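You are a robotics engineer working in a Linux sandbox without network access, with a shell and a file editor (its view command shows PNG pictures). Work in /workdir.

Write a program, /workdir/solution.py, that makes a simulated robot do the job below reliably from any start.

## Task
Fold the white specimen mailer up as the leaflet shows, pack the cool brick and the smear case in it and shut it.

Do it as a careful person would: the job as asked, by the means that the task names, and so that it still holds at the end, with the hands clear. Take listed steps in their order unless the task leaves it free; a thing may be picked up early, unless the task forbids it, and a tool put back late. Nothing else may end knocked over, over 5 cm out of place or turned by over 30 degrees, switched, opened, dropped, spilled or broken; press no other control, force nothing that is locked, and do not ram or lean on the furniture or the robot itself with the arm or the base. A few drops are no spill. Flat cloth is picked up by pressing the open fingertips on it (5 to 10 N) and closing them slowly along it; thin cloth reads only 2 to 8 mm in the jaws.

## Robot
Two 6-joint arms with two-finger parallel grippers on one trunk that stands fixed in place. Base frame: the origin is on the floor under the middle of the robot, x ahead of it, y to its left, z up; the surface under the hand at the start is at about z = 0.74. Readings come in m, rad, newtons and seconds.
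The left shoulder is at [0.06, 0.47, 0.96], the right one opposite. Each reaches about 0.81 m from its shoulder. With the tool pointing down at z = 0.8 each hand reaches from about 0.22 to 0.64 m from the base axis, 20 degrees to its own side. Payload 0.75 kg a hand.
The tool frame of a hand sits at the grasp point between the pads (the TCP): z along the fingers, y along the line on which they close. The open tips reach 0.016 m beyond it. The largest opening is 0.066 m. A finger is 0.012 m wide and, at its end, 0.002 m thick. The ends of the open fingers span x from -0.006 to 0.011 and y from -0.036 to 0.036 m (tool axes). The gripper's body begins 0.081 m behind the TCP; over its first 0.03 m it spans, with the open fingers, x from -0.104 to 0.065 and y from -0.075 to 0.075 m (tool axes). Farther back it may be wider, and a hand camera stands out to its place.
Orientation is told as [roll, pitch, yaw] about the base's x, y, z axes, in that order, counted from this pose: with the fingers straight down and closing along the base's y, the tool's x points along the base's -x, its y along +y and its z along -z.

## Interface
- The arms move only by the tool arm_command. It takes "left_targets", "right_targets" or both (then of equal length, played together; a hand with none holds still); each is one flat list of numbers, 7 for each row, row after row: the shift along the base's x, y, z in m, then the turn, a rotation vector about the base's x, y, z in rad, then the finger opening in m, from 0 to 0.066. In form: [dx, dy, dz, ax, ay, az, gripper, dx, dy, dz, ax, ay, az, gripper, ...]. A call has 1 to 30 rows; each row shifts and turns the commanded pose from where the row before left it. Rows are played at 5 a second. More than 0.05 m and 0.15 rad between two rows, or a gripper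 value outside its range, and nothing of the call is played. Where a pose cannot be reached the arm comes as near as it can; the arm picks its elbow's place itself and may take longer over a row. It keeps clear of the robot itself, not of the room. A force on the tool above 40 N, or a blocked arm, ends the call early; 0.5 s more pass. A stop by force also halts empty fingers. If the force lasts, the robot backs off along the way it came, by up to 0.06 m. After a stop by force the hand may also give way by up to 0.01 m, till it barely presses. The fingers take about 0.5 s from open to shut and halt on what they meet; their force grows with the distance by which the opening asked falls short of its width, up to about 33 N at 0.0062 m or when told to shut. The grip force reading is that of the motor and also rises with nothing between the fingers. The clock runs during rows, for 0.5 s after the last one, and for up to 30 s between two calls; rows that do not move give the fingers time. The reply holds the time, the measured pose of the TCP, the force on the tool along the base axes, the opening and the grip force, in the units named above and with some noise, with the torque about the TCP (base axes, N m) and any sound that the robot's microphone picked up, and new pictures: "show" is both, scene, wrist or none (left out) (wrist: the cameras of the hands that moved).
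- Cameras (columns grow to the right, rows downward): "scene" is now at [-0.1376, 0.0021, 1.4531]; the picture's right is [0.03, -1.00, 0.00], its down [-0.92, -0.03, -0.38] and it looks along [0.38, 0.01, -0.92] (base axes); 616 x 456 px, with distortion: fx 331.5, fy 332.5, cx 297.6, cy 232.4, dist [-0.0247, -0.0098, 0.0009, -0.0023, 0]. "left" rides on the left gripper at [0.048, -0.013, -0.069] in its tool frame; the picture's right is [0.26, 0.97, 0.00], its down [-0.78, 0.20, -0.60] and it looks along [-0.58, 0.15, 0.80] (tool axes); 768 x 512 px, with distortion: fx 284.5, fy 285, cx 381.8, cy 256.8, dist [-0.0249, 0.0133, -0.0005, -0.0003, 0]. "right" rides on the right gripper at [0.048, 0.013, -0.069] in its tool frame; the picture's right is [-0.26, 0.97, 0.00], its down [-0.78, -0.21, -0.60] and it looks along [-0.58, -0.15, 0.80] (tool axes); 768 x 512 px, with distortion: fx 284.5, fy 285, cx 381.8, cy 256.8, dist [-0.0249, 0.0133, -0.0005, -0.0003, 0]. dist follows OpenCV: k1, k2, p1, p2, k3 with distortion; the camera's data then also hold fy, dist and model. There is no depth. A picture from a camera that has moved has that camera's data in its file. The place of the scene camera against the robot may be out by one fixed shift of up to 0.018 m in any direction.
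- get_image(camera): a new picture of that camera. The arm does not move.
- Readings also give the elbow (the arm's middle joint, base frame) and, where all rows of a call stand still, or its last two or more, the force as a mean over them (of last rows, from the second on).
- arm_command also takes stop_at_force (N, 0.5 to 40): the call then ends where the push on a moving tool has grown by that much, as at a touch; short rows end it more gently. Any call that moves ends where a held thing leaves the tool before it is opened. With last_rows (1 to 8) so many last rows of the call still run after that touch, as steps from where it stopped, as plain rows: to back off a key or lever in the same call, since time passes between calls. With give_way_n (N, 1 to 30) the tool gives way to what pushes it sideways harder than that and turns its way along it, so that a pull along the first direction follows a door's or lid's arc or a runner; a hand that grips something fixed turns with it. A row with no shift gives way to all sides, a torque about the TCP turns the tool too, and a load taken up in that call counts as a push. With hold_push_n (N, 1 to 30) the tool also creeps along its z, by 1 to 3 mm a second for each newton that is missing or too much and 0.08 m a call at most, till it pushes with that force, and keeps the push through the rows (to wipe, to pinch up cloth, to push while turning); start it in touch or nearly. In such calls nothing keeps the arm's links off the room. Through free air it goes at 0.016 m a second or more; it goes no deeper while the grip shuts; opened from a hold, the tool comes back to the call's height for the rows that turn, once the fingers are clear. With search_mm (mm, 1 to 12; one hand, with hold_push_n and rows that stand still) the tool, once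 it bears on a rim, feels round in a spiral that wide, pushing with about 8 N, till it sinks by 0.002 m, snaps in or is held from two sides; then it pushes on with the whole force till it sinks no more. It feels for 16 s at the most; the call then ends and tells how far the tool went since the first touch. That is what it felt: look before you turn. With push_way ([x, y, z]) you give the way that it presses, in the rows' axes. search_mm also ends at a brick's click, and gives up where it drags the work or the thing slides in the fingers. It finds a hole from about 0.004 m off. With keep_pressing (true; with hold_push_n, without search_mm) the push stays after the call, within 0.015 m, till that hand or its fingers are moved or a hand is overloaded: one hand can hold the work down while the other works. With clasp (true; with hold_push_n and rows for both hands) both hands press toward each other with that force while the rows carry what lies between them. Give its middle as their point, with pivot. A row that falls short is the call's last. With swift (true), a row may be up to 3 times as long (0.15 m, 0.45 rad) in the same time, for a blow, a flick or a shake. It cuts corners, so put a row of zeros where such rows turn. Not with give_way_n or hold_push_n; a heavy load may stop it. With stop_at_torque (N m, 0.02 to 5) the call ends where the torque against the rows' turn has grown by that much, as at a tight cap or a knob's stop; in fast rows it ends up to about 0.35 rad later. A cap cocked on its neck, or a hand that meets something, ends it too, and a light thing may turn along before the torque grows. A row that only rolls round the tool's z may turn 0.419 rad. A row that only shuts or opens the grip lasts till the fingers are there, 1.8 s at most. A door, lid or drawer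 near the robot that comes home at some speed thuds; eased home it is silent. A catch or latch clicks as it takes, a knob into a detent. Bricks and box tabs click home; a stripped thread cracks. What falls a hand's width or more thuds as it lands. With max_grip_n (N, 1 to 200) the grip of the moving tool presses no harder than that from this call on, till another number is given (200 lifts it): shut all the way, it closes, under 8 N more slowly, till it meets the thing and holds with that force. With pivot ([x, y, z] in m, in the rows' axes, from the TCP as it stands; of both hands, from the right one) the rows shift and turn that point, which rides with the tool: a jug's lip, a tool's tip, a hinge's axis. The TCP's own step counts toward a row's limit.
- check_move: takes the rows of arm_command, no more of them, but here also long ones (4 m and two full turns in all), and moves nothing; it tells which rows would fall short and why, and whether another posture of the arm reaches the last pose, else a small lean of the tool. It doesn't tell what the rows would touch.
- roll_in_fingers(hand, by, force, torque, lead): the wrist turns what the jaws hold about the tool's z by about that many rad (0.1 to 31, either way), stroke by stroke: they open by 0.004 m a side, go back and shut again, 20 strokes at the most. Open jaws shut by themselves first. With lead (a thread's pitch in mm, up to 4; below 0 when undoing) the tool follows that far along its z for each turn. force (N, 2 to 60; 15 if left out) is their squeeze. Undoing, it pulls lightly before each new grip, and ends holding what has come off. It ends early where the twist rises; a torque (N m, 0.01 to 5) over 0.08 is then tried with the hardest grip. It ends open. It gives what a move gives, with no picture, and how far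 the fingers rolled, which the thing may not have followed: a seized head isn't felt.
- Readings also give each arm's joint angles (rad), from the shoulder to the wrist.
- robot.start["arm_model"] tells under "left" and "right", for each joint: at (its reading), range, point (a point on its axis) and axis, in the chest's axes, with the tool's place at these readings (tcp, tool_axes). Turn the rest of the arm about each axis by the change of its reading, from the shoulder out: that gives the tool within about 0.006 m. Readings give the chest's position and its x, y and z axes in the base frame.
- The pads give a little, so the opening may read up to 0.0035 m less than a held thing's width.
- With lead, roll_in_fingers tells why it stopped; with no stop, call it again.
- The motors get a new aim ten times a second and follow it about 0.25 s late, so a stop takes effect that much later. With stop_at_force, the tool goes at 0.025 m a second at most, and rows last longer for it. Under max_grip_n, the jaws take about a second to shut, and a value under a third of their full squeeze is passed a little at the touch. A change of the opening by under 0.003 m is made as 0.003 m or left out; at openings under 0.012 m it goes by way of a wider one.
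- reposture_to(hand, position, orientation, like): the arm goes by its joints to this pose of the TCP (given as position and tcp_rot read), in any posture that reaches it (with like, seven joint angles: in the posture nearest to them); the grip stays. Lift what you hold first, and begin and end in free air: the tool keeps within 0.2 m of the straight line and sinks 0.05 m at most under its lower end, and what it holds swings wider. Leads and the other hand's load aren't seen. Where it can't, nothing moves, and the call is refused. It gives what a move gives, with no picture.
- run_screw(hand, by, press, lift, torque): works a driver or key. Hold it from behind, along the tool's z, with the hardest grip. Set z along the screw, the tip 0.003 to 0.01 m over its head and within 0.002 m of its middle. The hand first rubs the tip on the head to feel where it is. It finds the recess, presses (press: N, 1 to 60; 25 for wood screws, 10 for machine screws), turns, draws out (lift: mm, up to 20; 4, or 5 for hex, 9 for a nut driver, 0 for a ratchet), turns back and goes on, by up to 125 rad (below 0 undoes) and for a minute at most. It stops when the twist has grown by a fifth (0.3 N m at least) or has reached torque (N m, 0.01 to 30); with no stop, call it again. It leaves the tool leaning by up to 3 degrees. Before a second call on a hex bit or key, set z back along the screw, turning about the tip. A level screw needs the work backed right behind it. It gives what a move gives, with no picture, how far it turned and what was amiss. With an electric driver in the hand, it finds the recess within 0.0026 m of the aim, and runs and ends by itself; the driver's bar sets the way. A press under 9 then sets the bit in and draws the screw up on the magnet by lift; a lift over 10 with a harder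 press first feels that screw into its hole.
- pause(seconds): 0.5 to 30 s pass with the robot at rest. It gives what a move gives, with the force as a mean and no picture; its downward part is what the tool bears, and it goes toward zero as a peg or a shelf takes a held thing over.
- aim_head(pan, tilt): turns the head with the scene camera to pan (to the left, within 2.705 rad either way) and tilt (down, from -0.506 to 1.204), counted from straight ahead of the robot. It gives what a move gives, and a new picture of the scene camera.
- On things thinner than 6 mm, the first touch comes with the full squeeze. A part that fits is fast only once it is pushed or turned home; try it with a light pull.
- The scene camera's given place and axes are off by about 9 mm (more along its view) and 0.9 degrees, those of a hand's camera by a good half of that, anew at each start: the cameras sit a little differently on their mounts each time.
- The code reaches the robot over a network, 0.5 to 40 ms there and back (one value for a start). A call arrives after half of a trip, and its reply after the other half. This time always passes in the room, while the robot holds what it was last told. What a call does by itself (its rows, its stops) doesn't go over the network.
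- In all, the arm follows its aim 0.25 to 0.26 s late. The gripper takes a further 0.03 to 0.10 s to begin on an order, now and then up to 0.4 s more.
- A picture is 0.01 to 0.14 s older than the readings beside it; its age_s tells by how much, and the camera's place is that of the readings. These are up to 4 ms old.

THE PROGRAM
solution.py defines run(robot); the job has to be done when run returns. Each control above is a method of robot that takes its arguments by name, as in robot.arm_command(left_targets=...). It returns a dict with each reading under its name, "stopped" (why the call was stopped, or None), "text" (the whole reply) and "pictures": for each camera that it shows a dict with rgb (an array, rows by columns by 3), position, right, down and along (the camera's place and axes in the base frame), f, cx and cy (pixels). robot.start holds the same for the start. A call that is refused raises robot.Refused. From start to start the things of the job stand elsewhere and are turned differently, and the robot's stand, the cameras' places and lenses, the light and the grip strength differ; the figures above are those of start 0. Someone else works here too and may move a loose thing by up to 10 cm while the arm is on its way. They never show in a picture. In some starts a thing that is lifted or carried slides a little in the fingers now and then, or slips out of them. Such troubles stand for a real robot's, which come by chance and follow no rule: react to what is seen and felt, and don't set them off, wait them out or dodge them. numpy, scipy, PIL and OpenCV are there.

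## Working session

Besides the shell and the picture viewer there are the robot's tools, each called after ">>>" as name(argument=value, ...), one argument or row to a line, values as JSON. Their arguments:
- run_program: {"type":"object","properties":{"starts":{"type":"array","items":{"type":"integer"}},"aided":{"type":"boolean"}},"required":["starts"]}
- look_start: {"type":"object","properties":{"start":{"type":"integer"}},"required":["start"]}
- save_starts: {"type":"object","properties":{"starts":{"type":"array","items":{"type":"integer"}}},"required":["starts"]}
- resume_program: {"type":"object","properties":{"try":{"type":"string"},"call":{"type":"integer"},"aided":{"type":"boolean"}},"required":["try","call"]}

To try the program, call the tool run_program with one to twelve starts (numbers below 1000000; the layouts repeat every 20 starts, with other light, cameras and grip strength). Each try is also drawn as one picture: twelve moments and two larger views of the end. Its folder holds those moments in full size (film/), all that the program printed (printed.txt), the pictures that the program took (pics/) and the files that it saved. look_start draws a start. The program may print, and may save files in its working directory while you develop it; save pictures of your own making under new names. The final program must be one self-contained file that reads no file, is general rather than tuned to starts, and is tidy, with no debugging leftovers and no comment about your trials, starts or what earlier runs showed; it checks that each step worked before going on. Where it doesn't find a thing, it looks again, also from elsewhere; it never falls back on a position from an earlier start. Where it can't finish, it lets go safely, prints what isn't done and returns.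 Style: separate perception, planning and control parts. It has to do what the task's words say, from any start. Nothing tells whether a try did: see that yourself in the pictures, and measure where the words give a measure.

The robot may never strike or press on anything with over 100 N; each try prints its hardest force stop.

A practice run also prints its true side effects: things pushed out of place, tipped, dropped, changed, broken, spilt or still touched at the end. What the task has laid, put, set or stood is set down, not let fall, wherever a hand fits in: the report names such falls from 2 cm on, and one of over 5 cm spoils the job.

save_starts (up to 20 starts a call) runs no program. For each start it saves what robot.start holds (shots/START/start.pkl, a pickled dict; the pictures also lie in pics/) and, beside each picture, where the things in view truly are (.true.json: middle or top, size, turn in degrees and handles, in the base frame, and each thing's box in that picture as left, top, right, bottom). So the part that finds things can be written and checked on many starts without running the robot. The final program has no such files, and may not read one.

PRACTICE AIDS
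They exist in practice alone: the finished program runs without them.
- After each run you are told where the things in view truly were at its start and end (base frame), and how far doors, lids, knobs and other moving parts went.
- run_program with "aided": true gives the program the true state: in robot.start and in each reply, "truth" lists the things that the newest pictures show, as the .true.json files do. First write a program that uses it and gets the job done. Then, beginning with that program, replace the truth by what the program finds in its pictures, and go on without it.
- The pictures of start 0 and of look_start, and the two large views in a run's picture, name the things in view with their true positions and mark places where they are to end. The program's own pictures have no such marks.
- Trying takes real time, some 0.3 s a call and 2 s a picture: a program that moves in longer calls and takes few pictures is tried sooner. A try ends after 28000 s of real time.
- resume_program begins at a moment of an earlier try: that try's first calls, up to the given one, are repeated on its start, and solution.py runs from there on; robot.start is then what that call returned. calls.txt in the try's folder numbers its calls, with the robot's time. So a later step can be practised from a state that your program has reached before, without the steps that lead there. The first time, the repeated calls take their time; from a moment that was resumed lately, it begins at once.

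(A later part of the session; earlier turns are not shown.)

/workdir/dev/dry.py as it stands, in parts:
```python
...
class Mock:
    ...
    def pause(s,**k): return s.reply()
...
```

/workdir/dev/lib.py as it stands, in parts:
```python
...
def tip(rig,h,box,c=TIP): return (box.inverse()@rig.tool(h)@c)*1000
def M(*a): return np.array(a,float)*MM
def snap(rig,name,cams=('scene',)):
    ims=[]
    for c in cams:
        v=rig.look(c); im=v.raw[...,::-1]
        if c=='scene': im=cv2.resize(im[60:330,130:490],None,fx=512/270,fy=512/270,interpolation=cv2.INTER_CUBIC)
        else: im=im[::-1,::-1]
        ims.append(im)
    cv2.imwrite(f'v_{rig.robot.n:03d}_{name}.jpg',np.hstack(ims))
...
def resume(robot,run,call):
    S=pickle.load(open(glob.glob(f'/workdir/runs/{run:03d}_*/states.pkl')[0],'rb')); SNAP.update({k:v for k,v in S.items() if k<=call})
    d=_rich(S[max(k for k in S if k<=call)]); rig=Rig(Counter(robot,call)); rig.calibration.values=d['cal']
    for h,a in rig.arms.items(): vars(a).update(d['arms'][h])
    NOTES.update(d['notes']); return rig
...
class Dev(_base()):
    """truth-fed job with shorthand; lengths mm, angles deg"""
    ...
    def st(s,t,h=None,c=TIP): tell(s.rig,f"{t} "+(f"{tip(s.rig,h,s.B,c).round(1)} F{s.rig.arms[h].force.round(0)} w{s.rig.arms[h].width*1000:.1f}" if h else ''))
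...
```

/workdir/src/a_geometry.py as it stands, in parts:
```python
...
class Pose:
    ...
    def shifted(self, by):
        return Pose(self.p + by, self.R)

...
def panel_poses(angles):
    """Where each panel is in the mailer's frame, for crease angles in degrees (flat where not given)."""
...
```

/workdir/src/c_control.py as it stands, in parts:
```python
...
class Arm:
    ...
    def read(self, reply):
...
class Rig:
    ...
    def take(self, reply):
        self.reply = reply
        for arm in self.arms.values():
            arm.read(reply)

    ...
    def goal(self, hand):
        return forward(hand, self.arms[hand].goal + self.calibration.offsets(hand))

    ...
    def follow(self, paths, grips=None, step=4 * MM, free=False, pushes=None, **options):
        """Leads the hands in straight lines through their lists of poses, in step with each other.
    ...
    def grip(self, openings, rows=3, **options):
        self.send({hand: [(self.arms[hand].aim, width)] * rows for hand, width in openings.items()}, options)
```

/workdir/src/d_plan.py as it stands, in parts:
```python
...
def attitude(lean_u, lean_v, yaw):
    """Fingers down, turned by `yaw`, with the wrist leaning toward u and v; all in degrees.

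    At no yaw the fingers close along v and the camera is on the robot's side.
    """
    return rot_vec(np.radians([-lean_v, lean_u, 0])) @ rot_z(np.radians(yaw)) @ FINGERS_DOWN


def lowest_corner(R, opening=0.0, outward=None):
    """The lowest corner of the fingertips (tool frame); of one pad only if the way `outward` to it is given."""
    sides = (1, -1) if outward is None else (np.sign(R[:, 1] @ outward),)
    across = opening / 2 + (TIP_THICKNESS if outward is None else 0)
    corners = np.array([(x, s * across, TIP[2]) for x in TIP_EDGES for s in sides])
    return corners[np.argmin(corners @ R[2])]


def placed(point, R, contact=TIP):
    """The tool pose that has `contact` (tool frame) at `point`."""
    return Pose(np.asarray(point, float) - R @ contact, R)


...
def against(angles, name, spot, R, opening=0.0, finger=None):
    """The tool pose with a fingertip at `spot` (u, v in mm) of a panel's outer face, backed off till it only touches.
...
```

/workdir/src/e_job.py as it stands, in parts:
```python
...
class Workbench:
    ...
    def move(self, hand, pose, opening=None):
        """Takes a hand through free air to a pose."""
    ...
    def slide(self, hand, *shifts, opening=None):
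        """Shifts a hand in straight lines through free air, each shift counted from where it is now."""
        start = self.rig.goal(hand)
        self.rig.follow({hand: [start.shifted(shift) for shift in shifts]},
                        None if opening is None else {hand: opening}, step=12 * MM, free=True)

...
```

```bash
cd /workdir && cat src/d_plan.py src/e_job.py
```

```text
# ======================================================================================
# Planning
# ======================================================================================

def rpy_pose(position, roll, pitch, yaw):
    return Pose(position, rot_z(yaw) @ rot_y(pitch) @ rot_x(roll) @ FINGERS_DOWN)


def parked(hand):
    return rpy_pose((0.30, 0.40 * SIDE[hand], 1.0), 0, 0, 0)


def attitude(lean_u, lean_v, yaw):
    """Fingers down, turned by `yaw`, with the wrist leaning toward u and v; all in degrees.

    At no yaw the fingers close along v and the camera is on the robot's side.
    """
    return rot_vec(np.radians([-lean_v, lean_u, 0])) @ rot_z(np.radians(yaw)) @ FINGERS_DOWN


def lowest_corner(R, opening=0.0, outward=None):
    """The lowest corner of the fingertips (tool frame); of one pad only if the way `outward` to it is given."""
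    sides = (1, -1) if outward is None else (np.sign(R[:, 1] @ outward),)
    across = opening / 2 + (TIP_THICKNESS if outward is None else 0)
    corners = np.array([(x, s * across, TIP[2]) for x in TIP_EDGES for s in sides])
    return corners[np.argmin(corners @ R[2])]


def placed(point, R, contact=TIP):
    """The tool pose that has `contact` (tool frame) at `point`."""
    return Pose(np.asarray(point, float) - R @ contact, R)


def survey_poses(hand, blank):
    """Hand poses from which the camera sees the blank, in postures that differ in every joint."""
    s = SIDE[hand]
    shift = np.clip(s * blank.p[1], -0.02, 0.12)
    spots = [(0.30, 0.10, 0.93, 0, 0, 0.5), (0.33, 0.08, 0.92, -0.6, 0, 0), (0.30, 0.08, 0.84, -0.15, -0.3, -0.3),
             (0.36, 0.24, 0.87, -0.55, 0, -1.57), (0.33, 0.15, 0.96, 0.1, 0.2, -1.57),
             (0.44, 0.17, 0.90, -0.2, 0.3, -2.1), (0.42, 0.11, 0.92, -0.35, 0, -2.8)]
    return [rpy_pose((x, s * (y + shift), z), s * roll, pitch, s * yaw) for x, y, z, roll, pitch, yaw in spots]


def touching(point, R, opening=0.0):
    """The tool pose with the middle of the fingertips over `point` and their lowest corner at its height."""
    pose = placed(point, R)
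    return pose.shifted((0, 0, point[2] - (pose @ lowest_corner(R, opening))[2]))


# ---- keeping clear ----

PLATFORM_FRONT, PLATFORM_TOP = 0.201, 0.848
LEAFLET_FOOT, LEAFLET_LEAN, LEAFLET_TOP = 0.60, np.radians(29), 1.02
FOREARM_RADIUS = 0.045


class Solid:
    """A convex part of the hand, spanned by boxes that are given as ranges of x, y and z in mm."""

    def __init__(self, *boxes):
        corners = mm(*[(a, b, c) for x, y, z in boxes for a in x for b in y for c in z])
        hull = ConvexHull(corners)
        self.planes = np.unique(hull.equations.round(7), axis=0)
        edges = {tuple(sorted(face[[k, k - 1]])) for face in hull.simplices for k in range(3)}
        skin = np.vstack([np.linspace(corners[a], corners[b], int(np.linalg.norm(corners[a] - corners[b]) / 0.025) + 2)
                          for a, b in edges])
        self.skin = np.unique(skin.round(4), axis=0)

    def distances(self, points):
        return (points @ self.planes[:, :3].T + self.planes[:, 3]).max(1)

    def last_exit(self, points, way):
        """How far the points must go that way till the last of them has left the solid."""
        rate = self.planes[:, :3] @ way + 1e-9
        crossing = -(points @ self.planes[:, :3].T + self.planes[:, 3]) / rate
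        entry, leaving = crossing[:, rate < 0].max(1), crossing[:, rate > 0].min(1)
        return leaving[entry < leaving].max(initial=0.0)


@lru_cache(None)
def hand_solids(hand, opening_mm):
    half, lens = opening_mm / 2, -13 * SIDE[hand]
    sections = (((-2, 9), 2, 16.5), ((-17, 17), 20, -20), ((-24, 25), 30, -40), ((-25, 25), 40, -81))
    fingers = [Solid(*[(x, (s * half, s * (half + thick)), (z,)) for x, thick, z in sections]) for s in (1, -1)]
    return fingers + [Solid(((-35, 22), (-75, 75), (-81, -120))),
                      Solid(((-120, -57), (-21, 21), (-87, -135)), ((-30,), (-21, 21), (-100, -135))),
                      Solid(((36, 65), (lens - 16, lens + 16), (-62, -110)), ((20,), (lens - 16, lens + 16), (-81, -110))),
                      Solid(((-38, 38), (-38, 38), (-120, -235)))]


def hand_skin(hand, tool, opening):
    return tool @ np.vstack([solid.skin for solid in hand_solids(hand, round(opening / MM))])


def against(angles, name, spot, R, opening=0.0, finger=None):
    """The tool pose with a fingertip at `spot` (u, v in mm) of a panel's outer face, backed off till it only touches.

    All is in the mailer's frame. With an open hand, `finger` points from its middle to the finger that touches.
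    """
    panel = panel_poses(angles)[name]
    outward = -panel.R[:, 2]
    sides = (1, -1) if finger is None else (int(np.sign(R[:, 1] @ finger)),)
    tips = np.array([(x, s * (opening / 2 + y), TIP[2]) for x in TIP_EDGES for s in sides for y in (0, TIP_THICKNESS)])
    pose = placed(panel @ mm(*spot, 0), R, tips.mean(0))
    points = pose.inverse() @ (panel @ (panel_points(name) * (1, 1, 0)))
    fingers = hand_solids("left", round(opening / MM))
    depths = [fingers[(1 - s) // 2].last_exit(points, -R.T @ outward) for s in sides]
    return pose.shifted(max(*depths, ((tips.mean(0) - tips) @ R.T @ outward).max()) * outward)


def under_edge(angles, name, spot, R, opening, finger, depth=0.0):
    """The tool pose with one pad on the lower rim of a panel at `spot`, `depth` from the pad's tip."""
    return placed(panel_poses(angles)[name] @ mm(*spot, 0), R, lowest_corner(R, opening, finger) - (0, 0, depth))


class Room:
    """What a hand must keep clear of: the furniture, the given points, and the other hand."""

    def __init__(self, hand, points, other_joints, other_opening):
        self.hand = hand
        other = hand_skin(OTHER[hand], forward(OTHER[hand], other_joints), other_opening)
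        self.points = np.vstack([points, other])
        self.margins = np.r_[np.full(len(points), CARD / 2), np.full(len(other), 12 * MM)]

    def gap(self, q, opening):
        tool, joints, _ = arm_chain(self.hand, q)
        x, _, z = hand_skin(self.hand, tool, opening).T
        leaflet = (LEAFLET_FOOT - x) * np.cos(LEAFLET_LEAN) + (z - TABLE_Z) * np.sin(LEAFLET_LEAN)
        gaps = [z.min() - TABLE_Z, np.maximum(x - PLATFORM_FRONT, z - PLATFORM_TOP).min(),
                np.maximum(leaflet, z - LEAFLET_TOP).min()]
        elbow, forearm = joints[2], joints[3] - joints[2]
        along = np.clip((self.points - elbow) @ forearm / FOREARM ** 2, 0, 1)
        gaps.append(np.linalg.norm(self.points - elbow - along[:, None] * forearm, axis=1).min() - FOREARM_RADIUS)
        local = tool.inverse() @ self.points
        near = np.linalg.norm(local - (0, 0, -0.1), axis=1) < 0.19
        if near.any():
            gaps += [(solid.distances(local[near]) - self.margins[near]).min()
                     for solid in hand_solids(self.hand, round(opening / MM))]
        return min(gaps)


def joint_line(start, end):
    """Joint angles from `start` (left out) to `end`, one row apart."""
    count = 1 + int(np.max(np.abs(end - start) / (0.05, 0.06, 0.08, 0.12, 0.1, 0.12)))
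    return list(np.linspace(start, end, count + 1)[1:])


def plan_transit(room, start, end, opening):
    """The shortest of several joint paths from `start` to `end` that keeps well clear of everything."""
    hand = room.hand

    def escapes(q):
        pose = forward(hand, q)
        shifts = [(0, 0, rise) for rise in (0.04, 0.09, 0.16)]
        shifts += [-back * pose.R[:, 2] for back in (0.05, 0.11)]
        shifts += [(-back, SIDE[hand] * out, rise) for back in (0, 0.05) for out, rise in ((0.08, 0.08), (0.15, 0.14))]
        found = [inverse(hand, pose.shifted(shift)) for shift in shifts]
        return [[]] + [[via] for via in found if via is not None and joint_margin(via) > 0.08 and via[4] > 0.2]

    ends = [(forward(hand, q).p, room.gap(q, opening)) for q in (start, end)]
    known = {}

    def spare(a, b):
        """By how much the line from a to b has more room than is asked for; less is asked near the path's ends."""
        key = a.tobytes() + b.tobytes()
        if key not in known:
            known[key] = 0.0
            for q in joint_line(a, b):
                place = forward(hand, q).p
                asked = min([18 * MM] + [gap - 3 * MM + 0.15 * np.linalg.norm(place - p) for p, gap in ends])
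                known[key] = min(known[key], room.gap(q, opening) - asked)
                if known[key] < -12 * MM:
                    break
        return known[key]

    aside = inverse(hand, parked(hand))
    routes = [[start, *out, *middle, *back, end] for out in escapes(start) for back in escapes(end) for middle in ([], [aside])]
    routes.sort(key=lambda route: sum(len(joint_line(a, b)) + 2 for a, b in zip(route, route[1:])))
    best, most = None, -12 * MM
    for route in routes:
        least = 0.0
        for a, b in zip(route, route[1:]):
            least = min(least, spare(a, b))
            if least <= most:
                break
        if least > most:
            best, most = route, least
        if most >= 0:
            break
    if best is None:
        raise Unfinished(f"no free way for the {hand} hand")
    return [start] + [q for a, b in zip(best, best[1:]) for q in joint_line(a, b)]


# ======================================================================================
# The job
# ======================================================================================

PRYING_PLACE = (0.305, 0.02, np.radians(-15))
FOLDING_PLACE = (0.41, 0.0, 0.0)


class Workbench:
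    """The rig together with what is known of the things on the table, and the basic moves."""

    def __init__(self, rig):
        self.rig = rig
        self.mailer = None
        self.items = [Item("cool brick", mm(100, 52, 16)), Item("smear case", mm(84, 40, 16))]

    def room(self, hand):
        things = [thing for thing in [self.mailer, *self.items] if thing is not None and thing.pose is not None]
        points = np.vstack([np.zeros((0, 3))] + [thing.points() for thing in things])
        other = OTHER[hand]
        return Room(hand, points, self.rig.joints(other), self.rig.arms[other].width)

    def move(self, hand, pose, opening=None):
        """Takes a hand through free air to a pose."""
        arm = self.rig.arms[hand]
        opening = arm.grip if opening is None else opening
        end = inverse(hand, pose)
        if end is None or joint_margin(end) < 0.04:
            raise Unfinished(f"the {hand} hand cannot reach {np.round(pose.p, 3)}")
        path = plan_transit(self.room(hand), self.rig.joints(hand), end, max(opening, arm.width))
        if not self.rig.swing(hand, path, opening):
            raise Unfinished(f"the {hand} hand was stopped on its way")

    def slide(self, hand, *shifts, opening=None):
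        """Shifts a hand in straight lines through free air, each shift counted from where it is now."""
        start = self.rig.goal(hand)
        self.rig.follow({hand: [start.shifted(shift) for shift in shifts]},
                        None if opening is None else {hand: opening}, step=12 * MM, free=True)

    def land(self, poses, force):
        """Sets fingertips down from just above and presses with them."""
        self.rig.follow({hand: [pose.shifted(mm(0, 0, 5))] for hand, pose in poses.items()}, step=6 * MM, free=True)
        self.rig.follow({hand: [pose] * 3 for hand, pose in poses.items()}, step=2 * MM,
                        pushes={hand: [(0, 0, -1), (0, 0, -force / 2), (0, 0, -force)] for hand in poses})

    def hold(self, hand, u, v, R, opening=0.0, force=14):
        """Holds the mailer down at a point of a panel that lies flat."""
        pose = touching(mm(u, v, CARD / MM), R, opening)
        self.move(hand, (self.mailer.pose @ pose).shifted(mm(0, 0, 25)), opening)
        self.land({hand: self.mailer.pose @ pose}, force)

    def brace(self, hand, push, force=14):
        """What a holding hand must push with to stay put against the other's push: its arm is soft sideways."""
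        sideways = unit(np.cross((0, 0, 1), self.rig.goal(hand).p - shoulder(hand)))
        return -0.45 * (push @ sideways) * sideways + (0, 0, -force)

    def lift_off(self, *hands):
        start = {hand: self.rig.tool(hand) for hand in hands}
        self.rig.follow({hand: [self.rig.goal(hand), start[hand].shifted(mm(0, 0, 4)), start[hand].shifted(mm(0, 0, 25))]
                         for hand in hands}, step=10 * MM, free=True)

    # ---- loose things ----

    def grasp_pose(self, hand, pose, near_yaw, lean=(0, 0)):
        """The hand over an item at `pose`, closing across it, turned as near to `near_yaw` (degrees) as can be."""
        yaw = near_yaw + (np.degrees(yaw_of(pose)) - near_yaw + 90) % 180 - 90
        return touching(np.array([*pose.p[:2], pose.p[2] + 4 * MM]), attitude(*lean, yaw), OPEN)

    def pick(self, hand, item, near_yaw):
        rig = self.rig
        self.move(hand, self.grasp_pose(hand, item.pose, near_yaw).shifted(mm(0, 0, 70)), OPEN)
        self.find(item, hand)
        grasp = self.grasp_pose(hand, item.pose, near_yaw)
        rig.follow({hand: [grasp.shifted(mm(0, 0, 25))]}, step=12 * MM, free=True)
        rig.follow({hand: [grasp]}, step=5 * MM, free=True)
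        rig.grip({hand: 0.0}, rows=2, max_grip_n=14)
        held, item.pose = rig.tool(hand).inverse() @ item.pose, None
        self.slide(hand, mm(0, 0, 60))
        return held

    def put(self, hand, item, held, pose):
        rig = self.rig
        goal = pose @ held.inverse()
        self.move(hand, goal.shifted(mm(0, 0, 50)))
        rig.follow({hand: [goal.shifted(mm(0, 0, 6))]}, step=10 * MM, free=True)
        rig.follow({hand: [goal]}, step=2 * MM)
        rig.grip({hand: OPEN}, rows=3, max_grip_n=200)
        item.pose = pose
        self.slide(hand, mm(0, 0, 50))

    def set_aside(self, item):
        hand = "left" if item.pose.p[1] > 0 else "right"
        held = self.pick(hand, item, 0)
        turn = np.round(yaw_of(self.rig.tool(hand) @ held) / np.pi) * np.pi
        self.put(hand, item, held, table_pose(0.36, 0.47 * SIDE[hand], turn))

    # ---- the mailer ----

    def drag(self, place):
        """Drags the mailer to a place with a fingertip of each hand on its side flaps."""
        rig = self.rig
        spots = {hand: touching(mm(30, 125 * s, CARD / MM), attitude(8, 15 * s, 90 * s)) for hand, s in SIDE.items()}
        for _ in range(4):
            start, goal = self.mailer.pose, table_pose(*place, self.mailer.pose.p[2])
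            distance, turn = start.gap(goal)
            if distance < 8 * MM and turn < 0.05:
                return
            for hand in HANDS:
                self.move(hand, (start @ spots[hand]).shifted(mm(0, 0, 25)), 0.0)
            self.land({hand: start @ spots[hand] for hand in HANDS}, 7)
            pull = {hand: 3 * unit((goal @ spots[hand]).p - (start @ spots[hand]).p) for hand in HANDS}
            rig.follow({hand: [start.toward(goal, share) @ spots[hand] for share in (0.02, 0.33, 0.66, 1, 1)] for hand in HANDS},
                       step=5 * MM, pushes={hand: [pull[hand] + (0, 0, -7)] * 4 + [(0, 0, -4)] for hand in HANDS})
            self.lift_off(*HANDS)
            self.mailer.pose = goal
            self.measure()
```

```bash
cd /workdir && cat src/b_perception.py; cat dev/dry.py dev/clear.py dev/sheet.py
```

```text
# ======================================================================================
# Perception
# ======================================================================================

class View:
    """One picture with its lens, and the pose of its camera as read and as now believed."""

    def __init__(self, camera, picture, joints=None, tool=None):
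        self.camera, self.joints = camera, joints
        self.focal = np.array([picture["f"], picture.get("fy", picture["f"])], float)
        self.centre = np.array([picture["cx"], picture["cy"]], float)
        self.dist = np.array(picture.get("dist", np.zeros(5)), float)
        axes = np.array([picture["right"], picture["down"], picture["along"]], float).T
        self.read = Pose(picture["position"], Rotation.from_matrix(axes).as_matrix())
        self.mount = None if tool is None else tool.inverse() @ self.read
        self.pose = self.read
        self.raw = np.asarray(picture["rgb"])

    @property
    def rgb(self):
        return cv2.GaussianBlur(self.raw.astype(np.float32), (0, 0), 0.7)

    def project(self, points, pose=None):
        pose = pose or self.pose
        local = (points - pose.p) @ pose.R
        depth = np.maximum(local[..., 2], 1e-3)
        x, y = local[..., 0] / depth, local[..., 1] / depth
        k1, k2, p1, p2, k3 = self.dist
        r2 = np.minimum(x * x + y * y, 3.0)
        radial = 1 + r2 * (k1 + r2 * (k2 + r2 * k3))
        bent = np.stack([x * radial + 2 * p1 * x * y + p2 * (r2 + 2 * x * x),
                         y * radial + p1 * (r2 + 2 * y * y) + 2 * p2 * x * y], -1)
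        return bent * self.focal + self.centre

    def rays(self, pixels):
        lens = np.array([[self.focal[0], 0, self.centre[0]], [0, self.focal[1], self.centre[1]], [0, 0, 1]])
        flat = cv2.undistortPoints(np.asarray(pixels, float).reshape(-1, 1, 2), lens, self.dist)[:, 0]
        return np.c_[flat, np.ones(len(flat))] @ self.pose.R.T

    def on_level(self, pixels, z):
        rays = self.rays(pixels)
        return self.pose.p + rays * ((z - self.pose.p[2]) / rays[:, 2])[:, None]

    def top_view(self, frame, us, vs, height):
        """The picture as laid on a plane of `frame`; rows run along u, columns along v."""
        u, v = np.meshgrid(us, vs, indexing="ij")
        return sample(self.rgb, self.project(frame @ np.stack([u, v, np.full_like(u, height)], -1)))


def sample(image, pixels):
    grid = np.clip(pixels, -50, 5000).astype(np.float32)
    return cv2.remap(image, grid[..., 0], grid[..., 1], cv2.INTER_LINEAR, borderMode=cv2.BORDER_CONSTANT)


def warmth(rgb):
    """Red against blue: about 0 on card, clearly negative on the table, whatever the shade."""
    return np.log((rgb[..., 0] + 6) / (rgb[..., 2] + 6))


def card_or_table(rgb):
    """+1 where a top view shows card, -1 where it shows the table, 0 elsewhere."""
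    grey, warm = rgb.mean(-1), warmth(rgb)
    lit = grey > 0.42 * np.percentile(grey, 97)
    if lit.sum() < 50:
        return np.zeros(grey.shape, np.float32)
    cold, white = np.percentile(warm[lit], 15), np.median(warm[rgb[..., 0] >= np.percentile(rgb[..., 0], 96)])
    split = (cold + white) / 2
    return (lit * np.where(warm > split, 1.0 * (warm < white + 0.2), -1.0)).astype(np.float32)


def match_blank(view, frame, reach, turns, scales=(1.0,)):
    """Best match of the flat blank's shape near `frame`: (score, shift u, shift v, turn, scale)."""
    cell, half = 4 * MM, 0.32
    grid = np.arange(-half - reach, half + reach, cell)
    seen = card_or_table(view.top_view(frame, grid, grid, CARD))
    size = int(2 * half / cell)
    best = (-np.inf,)
    for scale in scales:
        for turn in turns:
            shape = np.zeros((size, size), np.uint8)
            for panel in PANELS.values():
                corners = (panel.outline @ rot_z(turn)[:2, :2].T * scale + half) / cell
                cv2.fillPoly(shape, [np.round(corners[:, ::-1] * 16).astype(np.int32)], 1, shift=4)
            template = 2 * shape.astype(np.float32) - cv2.dilate(shape, np.ones((11, 11), np.uint8))
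            _, top, _, (column, row) = cv2.minMaxLoc(cv2.matchTemplate(seen, template, cv2.TM_CCORR))
            score = top / np.abs(template).sum() * scale
            if score > best[0]:
                best = (score, row * cell - reach, column * cell - reach, turn, scale)
    return best


def rim_samples(step=4 * MM):
    """Points along the free rim of each panel in the flat blank, with the outward direction."""
    samples = {}
    for name, panel in PANELS.items():
        found = []
        for a, b in zip(panel.outline, np.roll(panel.outline, -1, 0)):
            length = np.linalg.norm(b - a)
            if length < 9 * MM:
                continue
            count = max(1, int((length - 3 * MM) / step))
            along = (b - a) / length
            for distance in 1.5 * MM + (np.arange(count) + 0.5) / count * (length - 3 * MM):
                found.append(np.r_[a + distance * along, along[1], -along[0]])
        samples[name] = np.array(found).reshape(-1, 4)
    return samples


def flat_rim():
    """The flat blank's outer rim: points on its upper face, and outward directions."""
    rim = np.vstack(list(rim_samples().values()))
    covered = np.zeros(len(rim), bool)
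    for panel in PANELS.values():
        covered |= inside_polygon(panel.outline, rim[:, :2] + 6 * MM * rim[:, 2:])
    rim = rim[~covered]
    return np.c_[rim[:, :2], np.full(len(rim), CARD)], np.c_[rim[:, 2:], np.zeros(len(rim))]


FLAT_RIM, FLAT_OUTWARD = flat_rim()


def image_normals(view, points, along, outward, pose=None):
    """Pixels of edge points and the edge's outward unit normal in the picture."""
    pixels = view.project(points, pose)
    tangent = view.project(points + MM * along, pose) - pixels
    normals = tangent[:, ::-1] * (1, -1) / (np.linalg.norm(tangent, axis=1, keepdims=True) + 1e-9)
    sense = np.sign(((view.project(points + MM * outward, pose) - pixels) * normals).sum(1))
    return pixels, normals * sense[:, None]


def strongest_step(strength, allowed, offsets, radius):
    """For each row of a profile, the offset of its best allowed peak, and that peak's height."""
    rows = np.arange(len(strength))
    peaks = np.zeros(strength.shape, bool)
    peaks[:, 1:-1] = (strength[:, 1:-1] >= strength[:, :-2]) & (strength[:, 1:-1] >= strength[:, 2:])
    score = strength * (peaks & allowed) * np.exp(-0.5 * (offsets / radius) ** 2)
    k = np.clip(score.argmax(1), 1, len(offsets) - 2)
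    a, b, c = strength[rows, k - 1], strength[rows, k], strength[rows, k + 1]
    fine = np.clip(0.5 * (a - c) / np.minimum(a - 2 * b + c, -1e-3), -1, 1)
    return offsets[k] + fine * (offsets[1] - offsets[0]), b * (score[rows, k] > 0)


def card_edges(rgb, pixels, normals, radius):
    """Finds the step from card to table along each normal: the pixels, and which were found."""
    offsets = np.arange(-radius - 5, radius + 5.01, 0.5)
    profile = sample(rgb, pixels[:, None] + offsets[None, :, None] * normals[:, None])
    inner, outer = profile[:, 4:-16], profile[:, 20:]
    strength = profile[:, 9:-11, 0] - profile[:, 11:-9, 0]
    allowed = ((warmth(inner) - warmth(outer) > 0.2) & (inner[..., 0] > 1.25 * outer[..., 0])
               & (outer[..., 2] > 0.42 * inner[..., 2]))
    offset, height = strongest_step(strength, allowed, offsets[10:-10], radius)
    return pixels + offset[:, None] * normals, height > 5


class Sighting:
    """The flat blank's rim as found in one view, and the camera's pose against the blank."""

    def __init__(self, view, blank):
        self.view = view
        _, du, dv, turn, scale = match_blank(view, blank, 0.12, np.radians(np.arange(-9, 9.1, 3)), (0.93, 1.0, 1.07))
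        relative = (blank @ table_pose(du, dv, turn, 0)).inverse() @ view.pose
        self.camera = Pose(relative.p / scale, relative.R)
        rgb, along = view.rgb, np.cross((0, 0, 1), FLAT_OUTWARD)
        for radius in (20, 12, 8, 5, 3, 3):
            pixels, normals = image_normals(view, FLAT_RIM, along, FLAT_OUTWARD, self.camera)
            found, ok = card_edges(rgb, pixels, normals, radius)
            self.points, self.pixels, self.normals = FLAT_RIM[ok], found[ok], normals[ok]
            fit = least_squares(
                lambda x: np.r_[self.misfit(self.camera @ nudge(x)), radius * x[:3], 10 * radius * x[3:]],
                np.zeros(6), loss="cauchy", f_scale=max(0.4, radius / 6), x_scale=0.01, max_nfev=15)
            self.camera = self.camera @ nudge(fit.x)
        misfit = self.misfit(self.camera)
        close = np.abs(misfit) < 0.7
        self.good = close.sum() > max(90, 0.75 * len(misfit))
        slopes = np.array([(self.misfit(self.camera @ nudge(1e-5 * e)) - misfit)[close] / 1e-5 for e in np.eye(6)])
        doubt = np.linalg.inv(slopes @ slopes.T / 0.7 ** 2 + np.eye(6)) + np.diag([0.0012] * 3 + [0.0003] * 3) ** 2
        self.weights = np.linalg.cholesky(np.linalg.inv(doubt)).T

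    def misfit(self, camera):
        return ((self.view.project(self.points, camera) - self.pixels) * self.normals).sum(1)

    def disagreement(self, camera):
        """How far another camera pose is from the sighted one, in units of what is to be expected."""
        change = self.camera.inverse() @ camera
        return self.weights @ np.r_[cv2.Rodrigues(change.R)[0][:, 0], change.p]


class Calibration:
    """What the readings miss: each arm's joint offsets, and how each camera sits on its mount."""

    SPREAD = np.r_[[0.03, 0.015, 0.015, 0.06, 0.06, 0.06], [0.007] * 3, [0.004] * 3]

    def __init__(self):
        self.values = {"left": np.zeros(12), "right": np.zeros(12), "scene": np.zeros(6)}

    def offsets(self, hand):
        return self.values[hand][:6]

    def camera_pose(self, view, values=None):
        own = (values or self.values)[view.camera]
        if view.camera == "scene":
            return view.read @ nudge(own)
        return forward(view.camera, view.joints + own[:6]) @ view.mount @ nudge(own[6:])

    def solve(self, sightings, blank):
        """Fits it all to sightings of the blank lying still: the blank's pose, and each sighting's strain."""
        def unpack(x):
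            return {"left": x[:12], "right": x[12:24], "scene": x[24:30]}, blank @ table_pose(*x[30:34])

        def strains(x):
            values, pose = unpack(x)
            return np.array([s.disagreement(pose.inverse() @ self.camera_pose(s.view, values)) for s in sightings])

        spread = np.r_[self.SPREAD, self.SPREAD, [0.015] * 3, [0.012] * 3, 0.05, 0.05, 0.1, 0.0005]
        x, trust = np.zeros(len(spread)), np.ones(len(sightings))
        for _ in range(4):
            x = least_squares(lambda y: np.r_[(strains(y) * trust[:, None]).ravel(), y / spread], x,
                              x_scale=spread, max_nfev=8).x
            strain = np.sqrt((strains(x) ** 2).mean(1))
            trust = 1 / np.sqrt(1 + (strain / 1.5) ** 2)
        self.values, pose = unpack(x)
        return pose, strain
"""dry run of solution.py on a kinematic stand-in: python3 dev/dry.py"""
import os,sys,time; os.makedirs('/tmp/dry',exist_ok=True); os.chdir('/tmp/dry')
G={'__name__':'dry'}; exec(compile(open(sys.argv[1] if len(sys.argv)>1 else '/workdir/solution.py').read(),'solution.py','exec'),G); globals().update({k:v for k,v in G.items() if k!='__name__'})
class Mock:
    class Refused(Exception): pass
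    def __init__(s): s.pose={h:parked(h) for h in HANDS}; s.w={h:OPEN for h in HANDS}; s.q={h:None for h in HANDS}; s.t=0; s.start=s.reply()
    def reply(s,**k):
        r=dict(time_s=s.t,stopped=None,text='',truth=[],pictures={},**k)
        for h in HANDS:
            q=inverse(h,s.pose[h],s.q[h]); s.q[h]=q
            r.update({h+'_position':s.pose[h].p,h+'_tcp_rot':Rotation.from_matrix(s.pose[h].R@FINGERS_DOWN).as_euler('xyz'),h+'_joint angles':np.insert(q,2,0),h+'_width':max(s.w[h],0.002),h+'_contact_force':np.zeros(3),h+'_torque':np.zeros(3),h+'_grip_force':0})
        return r
    def arm_command(s,**k):
        for h in HANDS:
            for row in np.reshape(k.get(h+'_targets',[]),(-1,7)):
                assert np.linalg.norm(row[:3])<=0.05 and np.linalg.norm(row[3:6])<=0.15
                s.pose[h]=Pose(s.pose[h].p+row[:3],rot_vec(row[3:6])@s.pose[h].R); s.w[h]=row[6]; s.q[h]=inverse(h,s.pose[h],s.q[h])
        s.t+=1; return s.reply()
    def pause(s,**k): return s.reply()
    def aim_head(s,**k): return s.reply()
m=Mock()
Arm.SAG=Arm.DRAG=Arm.DRAG_BY_LOAD=np.zeros(6); Arm.STIFFNESS=np.full(6,1e9)
def adopt(rig):
    for h,a in rig.arms.items():
        m.pose[h]=a.aim; m.w[h]=a.grip; m.q[h]=None
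    rig.take(m.reply())
    for a in rig.arms.values(): a.restart()
_res,_load=G['resume'],G['load']
def resume2(*a): rig=_res(*a); adopt(rig); return rig
def load2(*a): rig,k=_load(*a); adopt(rig); return rig,k
G['resume'],G['load']=resume2,load2
G['snap']=G['tell']=lambda *a,**k:None
def meas(s,*a,**k):
    if s.mailer.pose is None: s.mailer.pose=table_pose(0.3375,0.004,0.04,0.7404)
    return s.mailer.pose
Dev.measure=Dev.see=meas; Dev.st=lambda *a,**k:None
def find(s,it,cam=None):
    if it.pose is None: it.pose={'cool brick':table_pose(0.305,0.377,np.radians(-115)),'smear case':table_pose(0.434,-0.285,np.radians(118))}[it.name]
Dev.find=find; Rig.look=lambda s,c:None
_play=Rig.play
def play(s,paths,grips=None,*a,**k):
    import traceback
    where=[f'{f.name}:{f.lineno}' for f in traceback.extract_stack() if 'solution' in f.filename or 'job' in f.filename][-2:]
    for h,p in paths.items():
        g=np.broadcast_to((grips or {}).get(h,s.arms[h].grip),len(p)); q=np.array(p); msg=[]
        if q[:,4].min()<0.22: msg.append(f'pitch {q[:,4].min():.2f}')
        if min(map(joint_margin,q))<0.1: msg.append(f'margin {min(map(joint_margin,q)):.2f} {q[np.argmin(list(map(joint_margin,q)))]}')
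        far=max(np.linalg.norm(forward(h,x)@(0,0,-0.2)-shoulder(h)) for x in q)
        if far>0.585: msg.append(f'reach {far:.3f}')
        o=OTHER[h]; og=[]
        for i,(x,w) in enumerate(zip(q,g)):
            T=forward(h,x); S=T@np.vstack([b.skin for b in hand_solids(h,round(w*1000))[2:]]); A=hand_skin(h,T,w)
            oq=paths[o][min(i,len(paths[o])-1)] if o in paths else s.joints(o); L=forward(o,oq).inverse()@A
            og.append((S[:,2].min()-0.74,np.maximum(A[:,0]-PLATFORM_FRONT,A[:,2]-PLATFORM_TOP).min(),((LEAFLET_FOOT-A[:,0])*0.87+(A[:,2]-0.74)*0.48).min(),min(b.distances(L).min() for b in hand_solids(o,round(s.arms[o].grip*1000)))-0.012))
        for n,v in zip(('table','platform','leaflet','hand'),np.min(og,0)):
            if v<0.007: msg.append(f'{n} {v*1000:.0f}')
        if msg: print('  !',where,h,*msg)
    return _play(s,paths,grips,*a,**k)
Rig.play=play
_sp=Rig.solve_path
def sp(s,hand,poses):
    try: return _sp(s,hand,poses)
    except Unfinished:
        q=s.joints(hand); print("  from",q)
        for p in poses[::max(1,len(poses)//6)]+poses[-1:]:
            q=inverse(hand,p,q); print("    ",p.p.round(3),q)
        raise
Rig.solve_path=sp
t=time.time(); G['run'](m); print('dry ok',m.t,'calls',round(time.time()-t,1),'s')
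"""Offline clearance checks (mm)."""
from scipy.spatial import ConvexHull
from functools import lru_cache
def _box(x,y,z): return np.array([(a,b,c) for a in x for b in y for c in z],float)
def _part(P):
    h=ConvexHull(P); eq=np.unique(h.equations.round(6),axis=0)
    E={tuple(sorted((s[i],s[(i+1)%3]))) for s in h.simplices for i in range(3)}
    pts=np.vstack([P[a]+np.linspace(0,1,int(np.linalg.norm(P[a]-P[b])/12)+2)[:,None]*(P[b]-P[a]) for a,b in E])
    return eq,P[h.vertices],np.unique(pts.round(1),axis=0)
@lru_cache(None)
def hand_parts(hand,w):
    h=w/2; parts={}
    for s,n in ((1,'f+'),(-1,'f-')):
        P=np.vstack([_box((-2,9),(h,h+2),(16.5,)),_box((-17,17),(h,h+20),(-20,)),_box((-24,25),(h,h+30),(-40,)),_box((-25,25),(h,h+40),(-81,))])*(1,s,1)
        parts[n]=_part(P)
    parts['body']=_part(_box((-35,22),(-75,75),(-81,-120)))
    parts['lump']=_part(np.vstack([_box((-120,-57),(-21,21),(-87,-135)),_box((-30,),(-21,21),(-100,-135))]))
    c=-13*SIDE[hand]
    parts['cam']=_part(np.vstack([_box((36,65),(c-16,c+16),(-62,-110)),_box((20,),(c-16,c+16),(-81,-110))]))
    parts['wrist']=_part(_box((-38,38),(-38,38),(-120,-235)))
    return parts
def _cloud(panel):
    o=panel.outline*1000; lo,hi=o.min(0),o.max(0)
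    g=np.stack(np.meshgrid(np.arange(lo[0]+3,hi[0],9),np.arange(lo[1]+3,hi[1],9)),-1).reshape(-1,2); g=g[inside_polygon(o,g)]
    rim=np.vstack([a+np.linspace(0,1,int(np.linalg.norm(b-a)/4)+2)[:,None]*(b-a) for a,b in zip(o,np.roll(o,-1,0))])
    P=np.vstack([g,rim]); return np.c_[P,np.full(len(P),1.4)]
CLOUD={n:_cloud(p) for n,p in PANELS.items()}
_names=np.concatenate([[n]*len(c) for n,c in CLOUD.items()])
def box_cloud(angles):
    P=panel_poses(angles); return np.vstack([c@P[n].R.T+P[n].p*1000 for n,c in CLOUD.items()])
def _mm(pose): return Pose(pose.p*1000,pose.R)
def gaps(hand,pose,w,cloud,X,touch=(),other=None,yaw=0,floor_ok=True):
    """pose in the box frame; returns {label: gap mm}. touch: panels the fingers may touch."""
    T=_mm(pose); L=T.inverse()@cloud; out={}
    near=np.linalg.norm(L-(0,0,-90),axis=1)<200; L=L[near]; N=_names[near]
    B=table_pose(X*1000,0,np.radians(yaw),740)
    for n,(eq,V,S) in hand_parts(hand,round(w)).items():
        d=(L@eq[:,:3].T+eq[:,3]).max(1)-1.4
        if n[0]=='f': d=np.where(np.isin(N,touch),99,d)
        if len(d): k=d.argmin(); out[f'{n}/{short(N[k])}']=d[k]
        W=B@(T@S)
        if not(n[0]=='f' and floor_ok): out[f'{n}/table']=W[:,2].min()-740
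        out[f'{n}/platform']=np.maximum(W[:,0]-186,W[:,2]-833).min()-15
        if other:
            O=_mm(other[1]).inverse()@T; Q=O@S
            out[f'{n}/hand']=min((Q@e[:,:3].T+e[:,3]).max(1).min() for e,_,_ in hand_parts(OTHER[hand],round(other[2])).values())-10
    q=inverse(hand,table_pose(X,0,np.radians(yaw))@pose)
    if q is None: out['reach']=-50
    else:
        wr=(table_pose(X,0,np.radians(yaw))@pose)@np.array([0,0,-0.2])
        out['reach']=(0.585-np.linalg.norm(wr-shoulder(hand)))*1000+10; out['joints']=(joint_margin(q)-0.15)*100+10; out['sing']=(q[4]-0.25)*100+10
    return out
def worst(g,k=3): return ' '.join(f'{n}={v:.0f}' for n,v in sorted(g.items(),key=lambda e:e[1])[:k])
def draw(items,angles,name='/tmp/a.png',scale=1.3):
    """items: list of (hand,pose,w). Three views."""
    ims=[]; P=panel_poses(angles)
    for ax in (lambda p:(-p[:,1],-p[:,0]+60),lambda p:(p[:,0]-40,-p[:,2]+130),lambda p:(-p[:,1],-p[:,2]+130)):
        im=np.full((int(440*scale),int(480*scale),3),255,np.uint8)
        def px(p): a,b=ax(p); return np.int32(np.c_[a+240,b+220]*scale)
        for n,pn in PANELS.items(): cv2.polylines(im,[px(1000*(P[n]@np.c_[pn.outline,np.full(len(pn.outline),CARD/2)]))],True,(0,0,0),1)
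        for hand,pose,w in items:
            for n,(eq,V,S) in hand_parts(hand,round(w)).items(): cv2.polylines(im,[cv2.convexHull(px(_mm(pose)@V))],True,(200,0,0) if hand=='left' else (0,0,200),1)
        ims.append(im)
    cv2.imwrite(name,np.hstack(ims))
def along(knots,n=4):
    K=np.array(knots,float); return np.vstack([K[:1]]+[np.linspace(a,b,n+1)[1:] for a,b in zip(K,K[1:])])
import sys,glob,cv2,numpy as np,os
run=sys.argv[1] if len(sys.argv)>1 and sys.argv[1]!='-' else sorted(glob.glob('/workdir/runs/*'),key=os.path.getmtime)[-1]
fs=sorted(glob.glob(run+'/v_*.jpg'),key=lambda f:int(os.path.basename(f).split('_')[1]))
if len(sys.argv)>2: a,b=map(int,sys.argv[2].split(':')); fs=fs[a:b]
ims=[]
for f in fs:
    im=cv2.imread(f); cv2.putText(im,os.path.basename(f)[2:-4],(5,30),0,1,(0,255,255),2); ims.append(im)
W=max(i.shape[1] for i in ims); ims=[cv2.copyMakeBorder(i,0,0,0,W-i.shape[1],0) for i in ims]
best=max(range(1,7),key=lambda c:min(1700/(c*W),1300/(512*-(-len(ims)//c))))
while len(ims)%best: ims.append(ims[0]*0)
S=np.vstack([np.hstack(ims[i:i+best]) for i in range(0,len(ims),best)]); k=min(1,1700/S.shape[1],1300/S.shape[0])
cv2.imwrite('/tmp/a.png',cv2.resize(S,None,fx=k,fy=k,interpolation=cv2.INTER_AREA)); print(run,len(fs))
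```

```bash
cd /workdir && cat > solution.py <<'EOF'
exec(open('/workdir/dev/lib.py').read())
def run(robot):
    rig=resume(robot,51,205); d=Dev(rig); B=d.B
    hand='right'; s=SIDE[hand]; other=OTHER[hand]; out=np.array([0,s,0.]); inner=f'{hand} inner'
    def A(a,t,i): return {f'{hand} outer':a,f'{hand} top':t,inner:i}
    w=0.04; d.st('start',hand)
    def P(a,t,i,lu,lv,yaw,w,finger,r=208): return B@against(A(a,t,i),inner,(-5,s*r),attitude(lu,s*lv,-s*yaw),w*MM,finger)
    rig.follow({hand:[P(a,t,i,0,42,0,40,out) for a,t,i in ((5,22,6),(20,24,8),(40,25,9),(55,25,9),(70,25,9),(85,25,9),(90,30,14),(90,36,19))]},step=0.007); d.st('up',hand)
    snap(rig,'up')
    rig.take(rig.robot.pause(seconds=5))
    rig.follow({hand:[P(a,t,i,0,42,0,40,out) for a,t,i in ((85,24,7),(60,22,5),(35,18,3))]},step=0.012,free=True); d.st('back',hand)
    d.slide(hand,-0.03*rig.goal(hand).R[:,2]); B=d.see(f'{hand} outer',f'{hand} top',inner)
    K=[(35,18,3,15,56),(60,24,8,15,56),(88,25,9,15,56),(90,38,15,15,56),(90,55,15,15,56),(90,70,15,10,56)]
    path=[P(a,t,i,-8,lv,180,w,-out) for a,t,i,lv,w in K]
    d.move(hand,path[0].shifted(M(0,0,25)),0.056)
    rig.follow({hand:path[:1]},step=0.008,free=True)
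    rig.follow({hand:path[1:]},step=0.006); d.st('over',hand); snap(rig,'over',('scene',hand))
    def S(t,i,lv):
        R=attitude(-8,s*lv,-s*180); tip=panel_poses(A(90,t,i))[inner]@M(-5,s*208,0)
        w=max((100.6*MM-s*tip[1])/np.cos(np.radians(lv)),0.008)
        return B@placed(tip,R,lowest_corner(R,w,-out)),w
    for seg in (((80,20,8),(90,30,5),(90,45,3)),((90,60,0),(90,75,0),(90,88,0))):
        Q=[S(*k) for k in seg]
        rig.follow({hand:[q[0] for q in Q]},{hand:[q[1] for q in Q]},step=0.003); d.st(seg[-1],hand); snap(rig,'in',('scene',hand))
    rig.grip({hand:0}); d.st('shut',hand)
    rig.grip({hand:0.03}); d.slide(hand,M(0,0,70)); d.st('open',hand);  snap(rig,'done',('scene',hand)); d.st('seen')
EOF
tail -5 runs/051_start12/calls.txt; tail -8 runs/051_start12/printed.txt | cut -c1-220; python3 dev/dry.py
```

```text
204 470.5 s pause
205 472.4 s arm_command
206 474.8 s arm_command
207 475.7 s arm_command
208 477.8 s arm_command
#199 (3, 32) [  -1.5 -205.6   40.3] F[ 2. -5. -2.] w40.6 RI=16.2 RO=0.4 RT=23.5 n12 [398, 7, 741] -88.0 
#200 (1, 40) [  -1.5 -202.4   43.3] F[ 0. -6. -0.] w40.6 RI=17.0 RT=27.5 n12 [398, 7, 741] -88.0 
#201 (0, 48) [  -1.7 -196.9   49.2] F[ 2. -5.  0.] w40.6 RT=34.2 n12 [398, 7, 741] -88.0 
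#202 (0, 56) [  -1.8 -189.5   54.7] F[ 1. -5.  2.] w40.6 RI=18.6 RT=42.1 n12 [398, 7, 741] -88.0 
#203 (0, 64) [ -13.3 -169.6   60. ] F[-2. -0. -1.] w39.8 RI=3.6 RT=18.5 n12 [398, 7, 741] -88.0 
#205 off [  -2.  -217.3   55.3] F[ 3.  2. -2.] w39.8  n12 [398, 7, 741] -88.0 
#207 low [   0.2 -227.1    1.8] F[-4. -4.  6.] w39.8  n12 [398, 7, 741] -88.0 
#208 under [  -1.9 -201.     3.4] F[-3. -1.  2.] w39.8  n12 [398, 7, 741] -88.0 
dry ok 14 calls 0.3 s
```

```bash
cd /workdir && sed -i 's/resume(robot,51,205)/resume(robot,51,208)/' solution.py && python3 dev/dry.py
```

```text
dry ok 14 calls 0.3 s
```

>>> resume_program(
  try="runs/051_start12",
  call=208,
  aided=true,
)

```text
start 12: the program ran to its end; ended at 525 s after 25 calls; force stops 0; side effects: post box right inner is still touched; picture: runs/052_start12/film.png
truly, at the start (base frame, m): white specimen mailer middle [0.336, 0.004, 0.741], turned -88.0 degrees; cool brick middle [0.305, 0.377, 0.748], turned -115.0 degrees; white specimen mailer inside top [0.34, 0.004, 0.743], turned -88.0 degrees; smear case middle [0.434, -0.285, 0.748], turned 118.0 degrees; white specimen mailer left inner wall middle [0.328, 0.195, 0.741], turned to 0.0 degrees (shut 90.0, open 0.0); white specimen mailer left wall top middle [0.329, 0.164, 0.741], turned to 0.0 degrees (shut 90.0, open 0.0); white specimen mailer left outer wall middle [0.331, 0.131, 0.741], turned to -0.0 degrees (shut 90.0, open 0.0); white specimen mailer left back ear middle [0.415, 0.127, 0.741], turned to 0.0 degrees (shut 90.0, open 0.0); white specimen mailer left front ear middle [0.247, 0.12, 0.741], turned to -0.0 degrees (shut 90.0, open 0.0); white specimen mailer left lid wing middle [0.502, 0.119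, 0.741], turned to 0.0 degrees (shut 90.0, open 0.0); white specimen mailer right front ear middle [0.257, -0.119, 0.741], turned to -0.0 degrees (shut 90.0, open 0.0); white specimen mailer back wall middle [0.421, 0.007, 0.741], turned to -0.0 degrees (shut 90.0, open 0.0); white specimen mailer right outer wall middle [0.341, -0.123, 0.741], turned to -0.0 degrees (shut 90.0, open 0.0); white specimen mailer front wall middle [0.251, 0.0, 0.741], turned to 0.0 degrees (shut 90.0, open 0.0); white specimen mailer right wall top middle [0.342, -0.156, 0.741], turned to 0.0 degrees (shut 90.0, open 0.0); white specimen mailer right inner wall middle [0.344, -0.188, 0.741], turned to 0.0 degrees (shut 90.0, open 0.0)
truly, at the end (base frame, m): white specimen mailer middle [0.4, 0.028, 0.741], turned -88.0 degrees; cool brick middle [0.305, 0.377, 0.748], turned -115.0 degrees; white specimen mailer inside top [0.404, 0.028, 0.743], turned -88.0 degrees; smear case middle [0.363, -0.47, 0.748], turned -180.0 degrees; white specimen mailer right inner wall middle [0.403, -0.069, 0.808], turned to 69.6 degrees (shut 90.0, open 0.0); white specimen mailer right wall top middle [0.404, -0.097, 0.797], turned to 31.1 degrees (shut 90.0, open 0.0); white specimen mailer front wall middle [0.336, 0.025, 0.769], turned to 75.6 degrees (shut 90.0, open 0.0); white specimen mailer right outer wall middle [0.403, -0.084, 0.767], turned to 62.9 degrees (shut 90.0, open 0.0); white specimen mailer right front ear middle [0.364, -0.069, 0.775], turned to 89.5 degrees (shut 90.0, open 0.0); white specimen mailer right back ear middle [0.443, -0.066, 0.775], turned to 88.7 degrees (shut 90.0, open 0.0); white specimen mailer left front ear middle [0.357, 0.119, 0.774], turned to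 94.2 degrees (shut 90.0, open 0.0); white specimen mailer back wall middle [0.464, 0.03, 0.769], turned to 73.3 degrees (shut 90.0, open 0.0); white specimen mailer left back ear middle [0.437, 0.122, 0.775], turned to 95.1 degrees (shut 90.0, open 0.0); white specimen mailer right lid wing middle [0.493, -0.077, 0.85], turned to -3.8 degrees (shut 90.0, open 0.0); white specimen mailer left outer wall middle [0.395, 0.155, 0.742], turned to 0.8 degrees (shut 90.0, open 0.0); white specimen mailer lid middle [0.488, 0.031, 0.85], turned to 0.6 degrees (shut 90.0, open 0.0)
truly, parts that move: white specimen mailer left inner wall turns from 90 (shut) to 0 (open) degrees: 0 at the start, 0 to 0.2 on the way, 0.2 at the end; white specimen mailer left wall top turns from 90 (shut) to 0 (open) degrees: 0 at the start, 0 to 0.2 on the way, 0.2 at the end; white specimen mailer left outer wall turns from 90 (shut) to 0 (open) degrees: -0 at the start, -0 to 0.8 on the way, 0.8 at the end; white specimen mailer left back ear turns from 90 (shut) to 0 (open) degrees: 0 at the start, 0 to 95.2 on the way, 95.1 at the end; white specimen mailer left front ear turns from 90 (shut) to 0 (open) degrees: -0 at the start, -0 to 94.4 on the way, 94.2 at the end; white specimen mailer left lid wing turns from 90 (shut) to 0 (open) degrees: 0 at the start, 0 to 0 on the way, -0 at the end; white specimen mailer right front ear turns from 90 (shut) to 0 (open) degrees: -0 at the start, -0 to 102 on the way, 89.5 at the end; white specimen mailer back wall turns from 90 (shut) to 0 (open) degrees: -0 at the start, -0 to 73.3 on the way, 73.3 at the end
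#208 start [  -7.4 -186.2   17.1] F[-2. -2.  2.] w39.8 back=71.7 front=76.6 LBE=95.2 LFE=94.3 lid=1.1 RBE=93.4 RFE=91.2 RI=3.6 RT=18.5 n12 [398, 7, 741] -88.0 
#210 up [ -2.1 -43.1 109.4] F[-3. -4.  3.] w39.8 RI=15.7 RO=83.1 RT=47.1 RW=-3.8 n12 [398, 7, 741] -88.0 
#213 back [  -5.6 -163.6   90.1] F[ 0. -0.  2.] w39.8 RI=6.2 RO=45.7 RT=24.6 n12 [398, 7, 741] -88.0 
box [399.5   7. ] 2.2 RO=46 RT=25 RI=6
#220 over [ -3.6 -75.5  65.9] F[-3. -4.  3.] w55.8 RBE=105.1 RFE=102.0 RI=21.0 RO=92.9 RT=58.3 n12 [398, 7, 741] -88.0 
#223 (90, 45, 3) [  2.7 -79.1  34.7] F[0. 2. 2.] w41.0 front=75.5 RFE=98.3 RI=97.6 RT=32.8 n12 [398, 7, 741] -88.0  stopped in row 13 (right hand): the held thing left the tool; the commanded pose is now the measured one
#226 (90, 88, 0) [  5.7 -84.9  35.1] F[2. 5. 3.] w31.2 RFE=89.6 RI=110.3 RO=89.3 RT=30.1 n12 [399, 7, 741] -86.0 
#229 shut [  5.7 -85.2  35.1] F[3. 5. 2.] w30.8 back=72.7 n12 [399, 7, 741] -86.0 
#231 open [  5.4 -90.3  71.5] F[ 0.  1. -3.] w28.5 LO=0.8 RI=69.6 RO=63.1 RT=31.1 n12 [400, 27, 741] -88.0  stopped in row 4 (right hand): the held thing left the tool; the commanded pose is now the measured one
#233 seen   n12 [400, 27, 741] -88.0  stopped in row 4 (right hand): the held thing left the tool; the commanded pose is now the measured one
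```

```bash
cd /workdir && python3 dev/sheet.py
```

```text
/workdir/runs/052_start12 5
```

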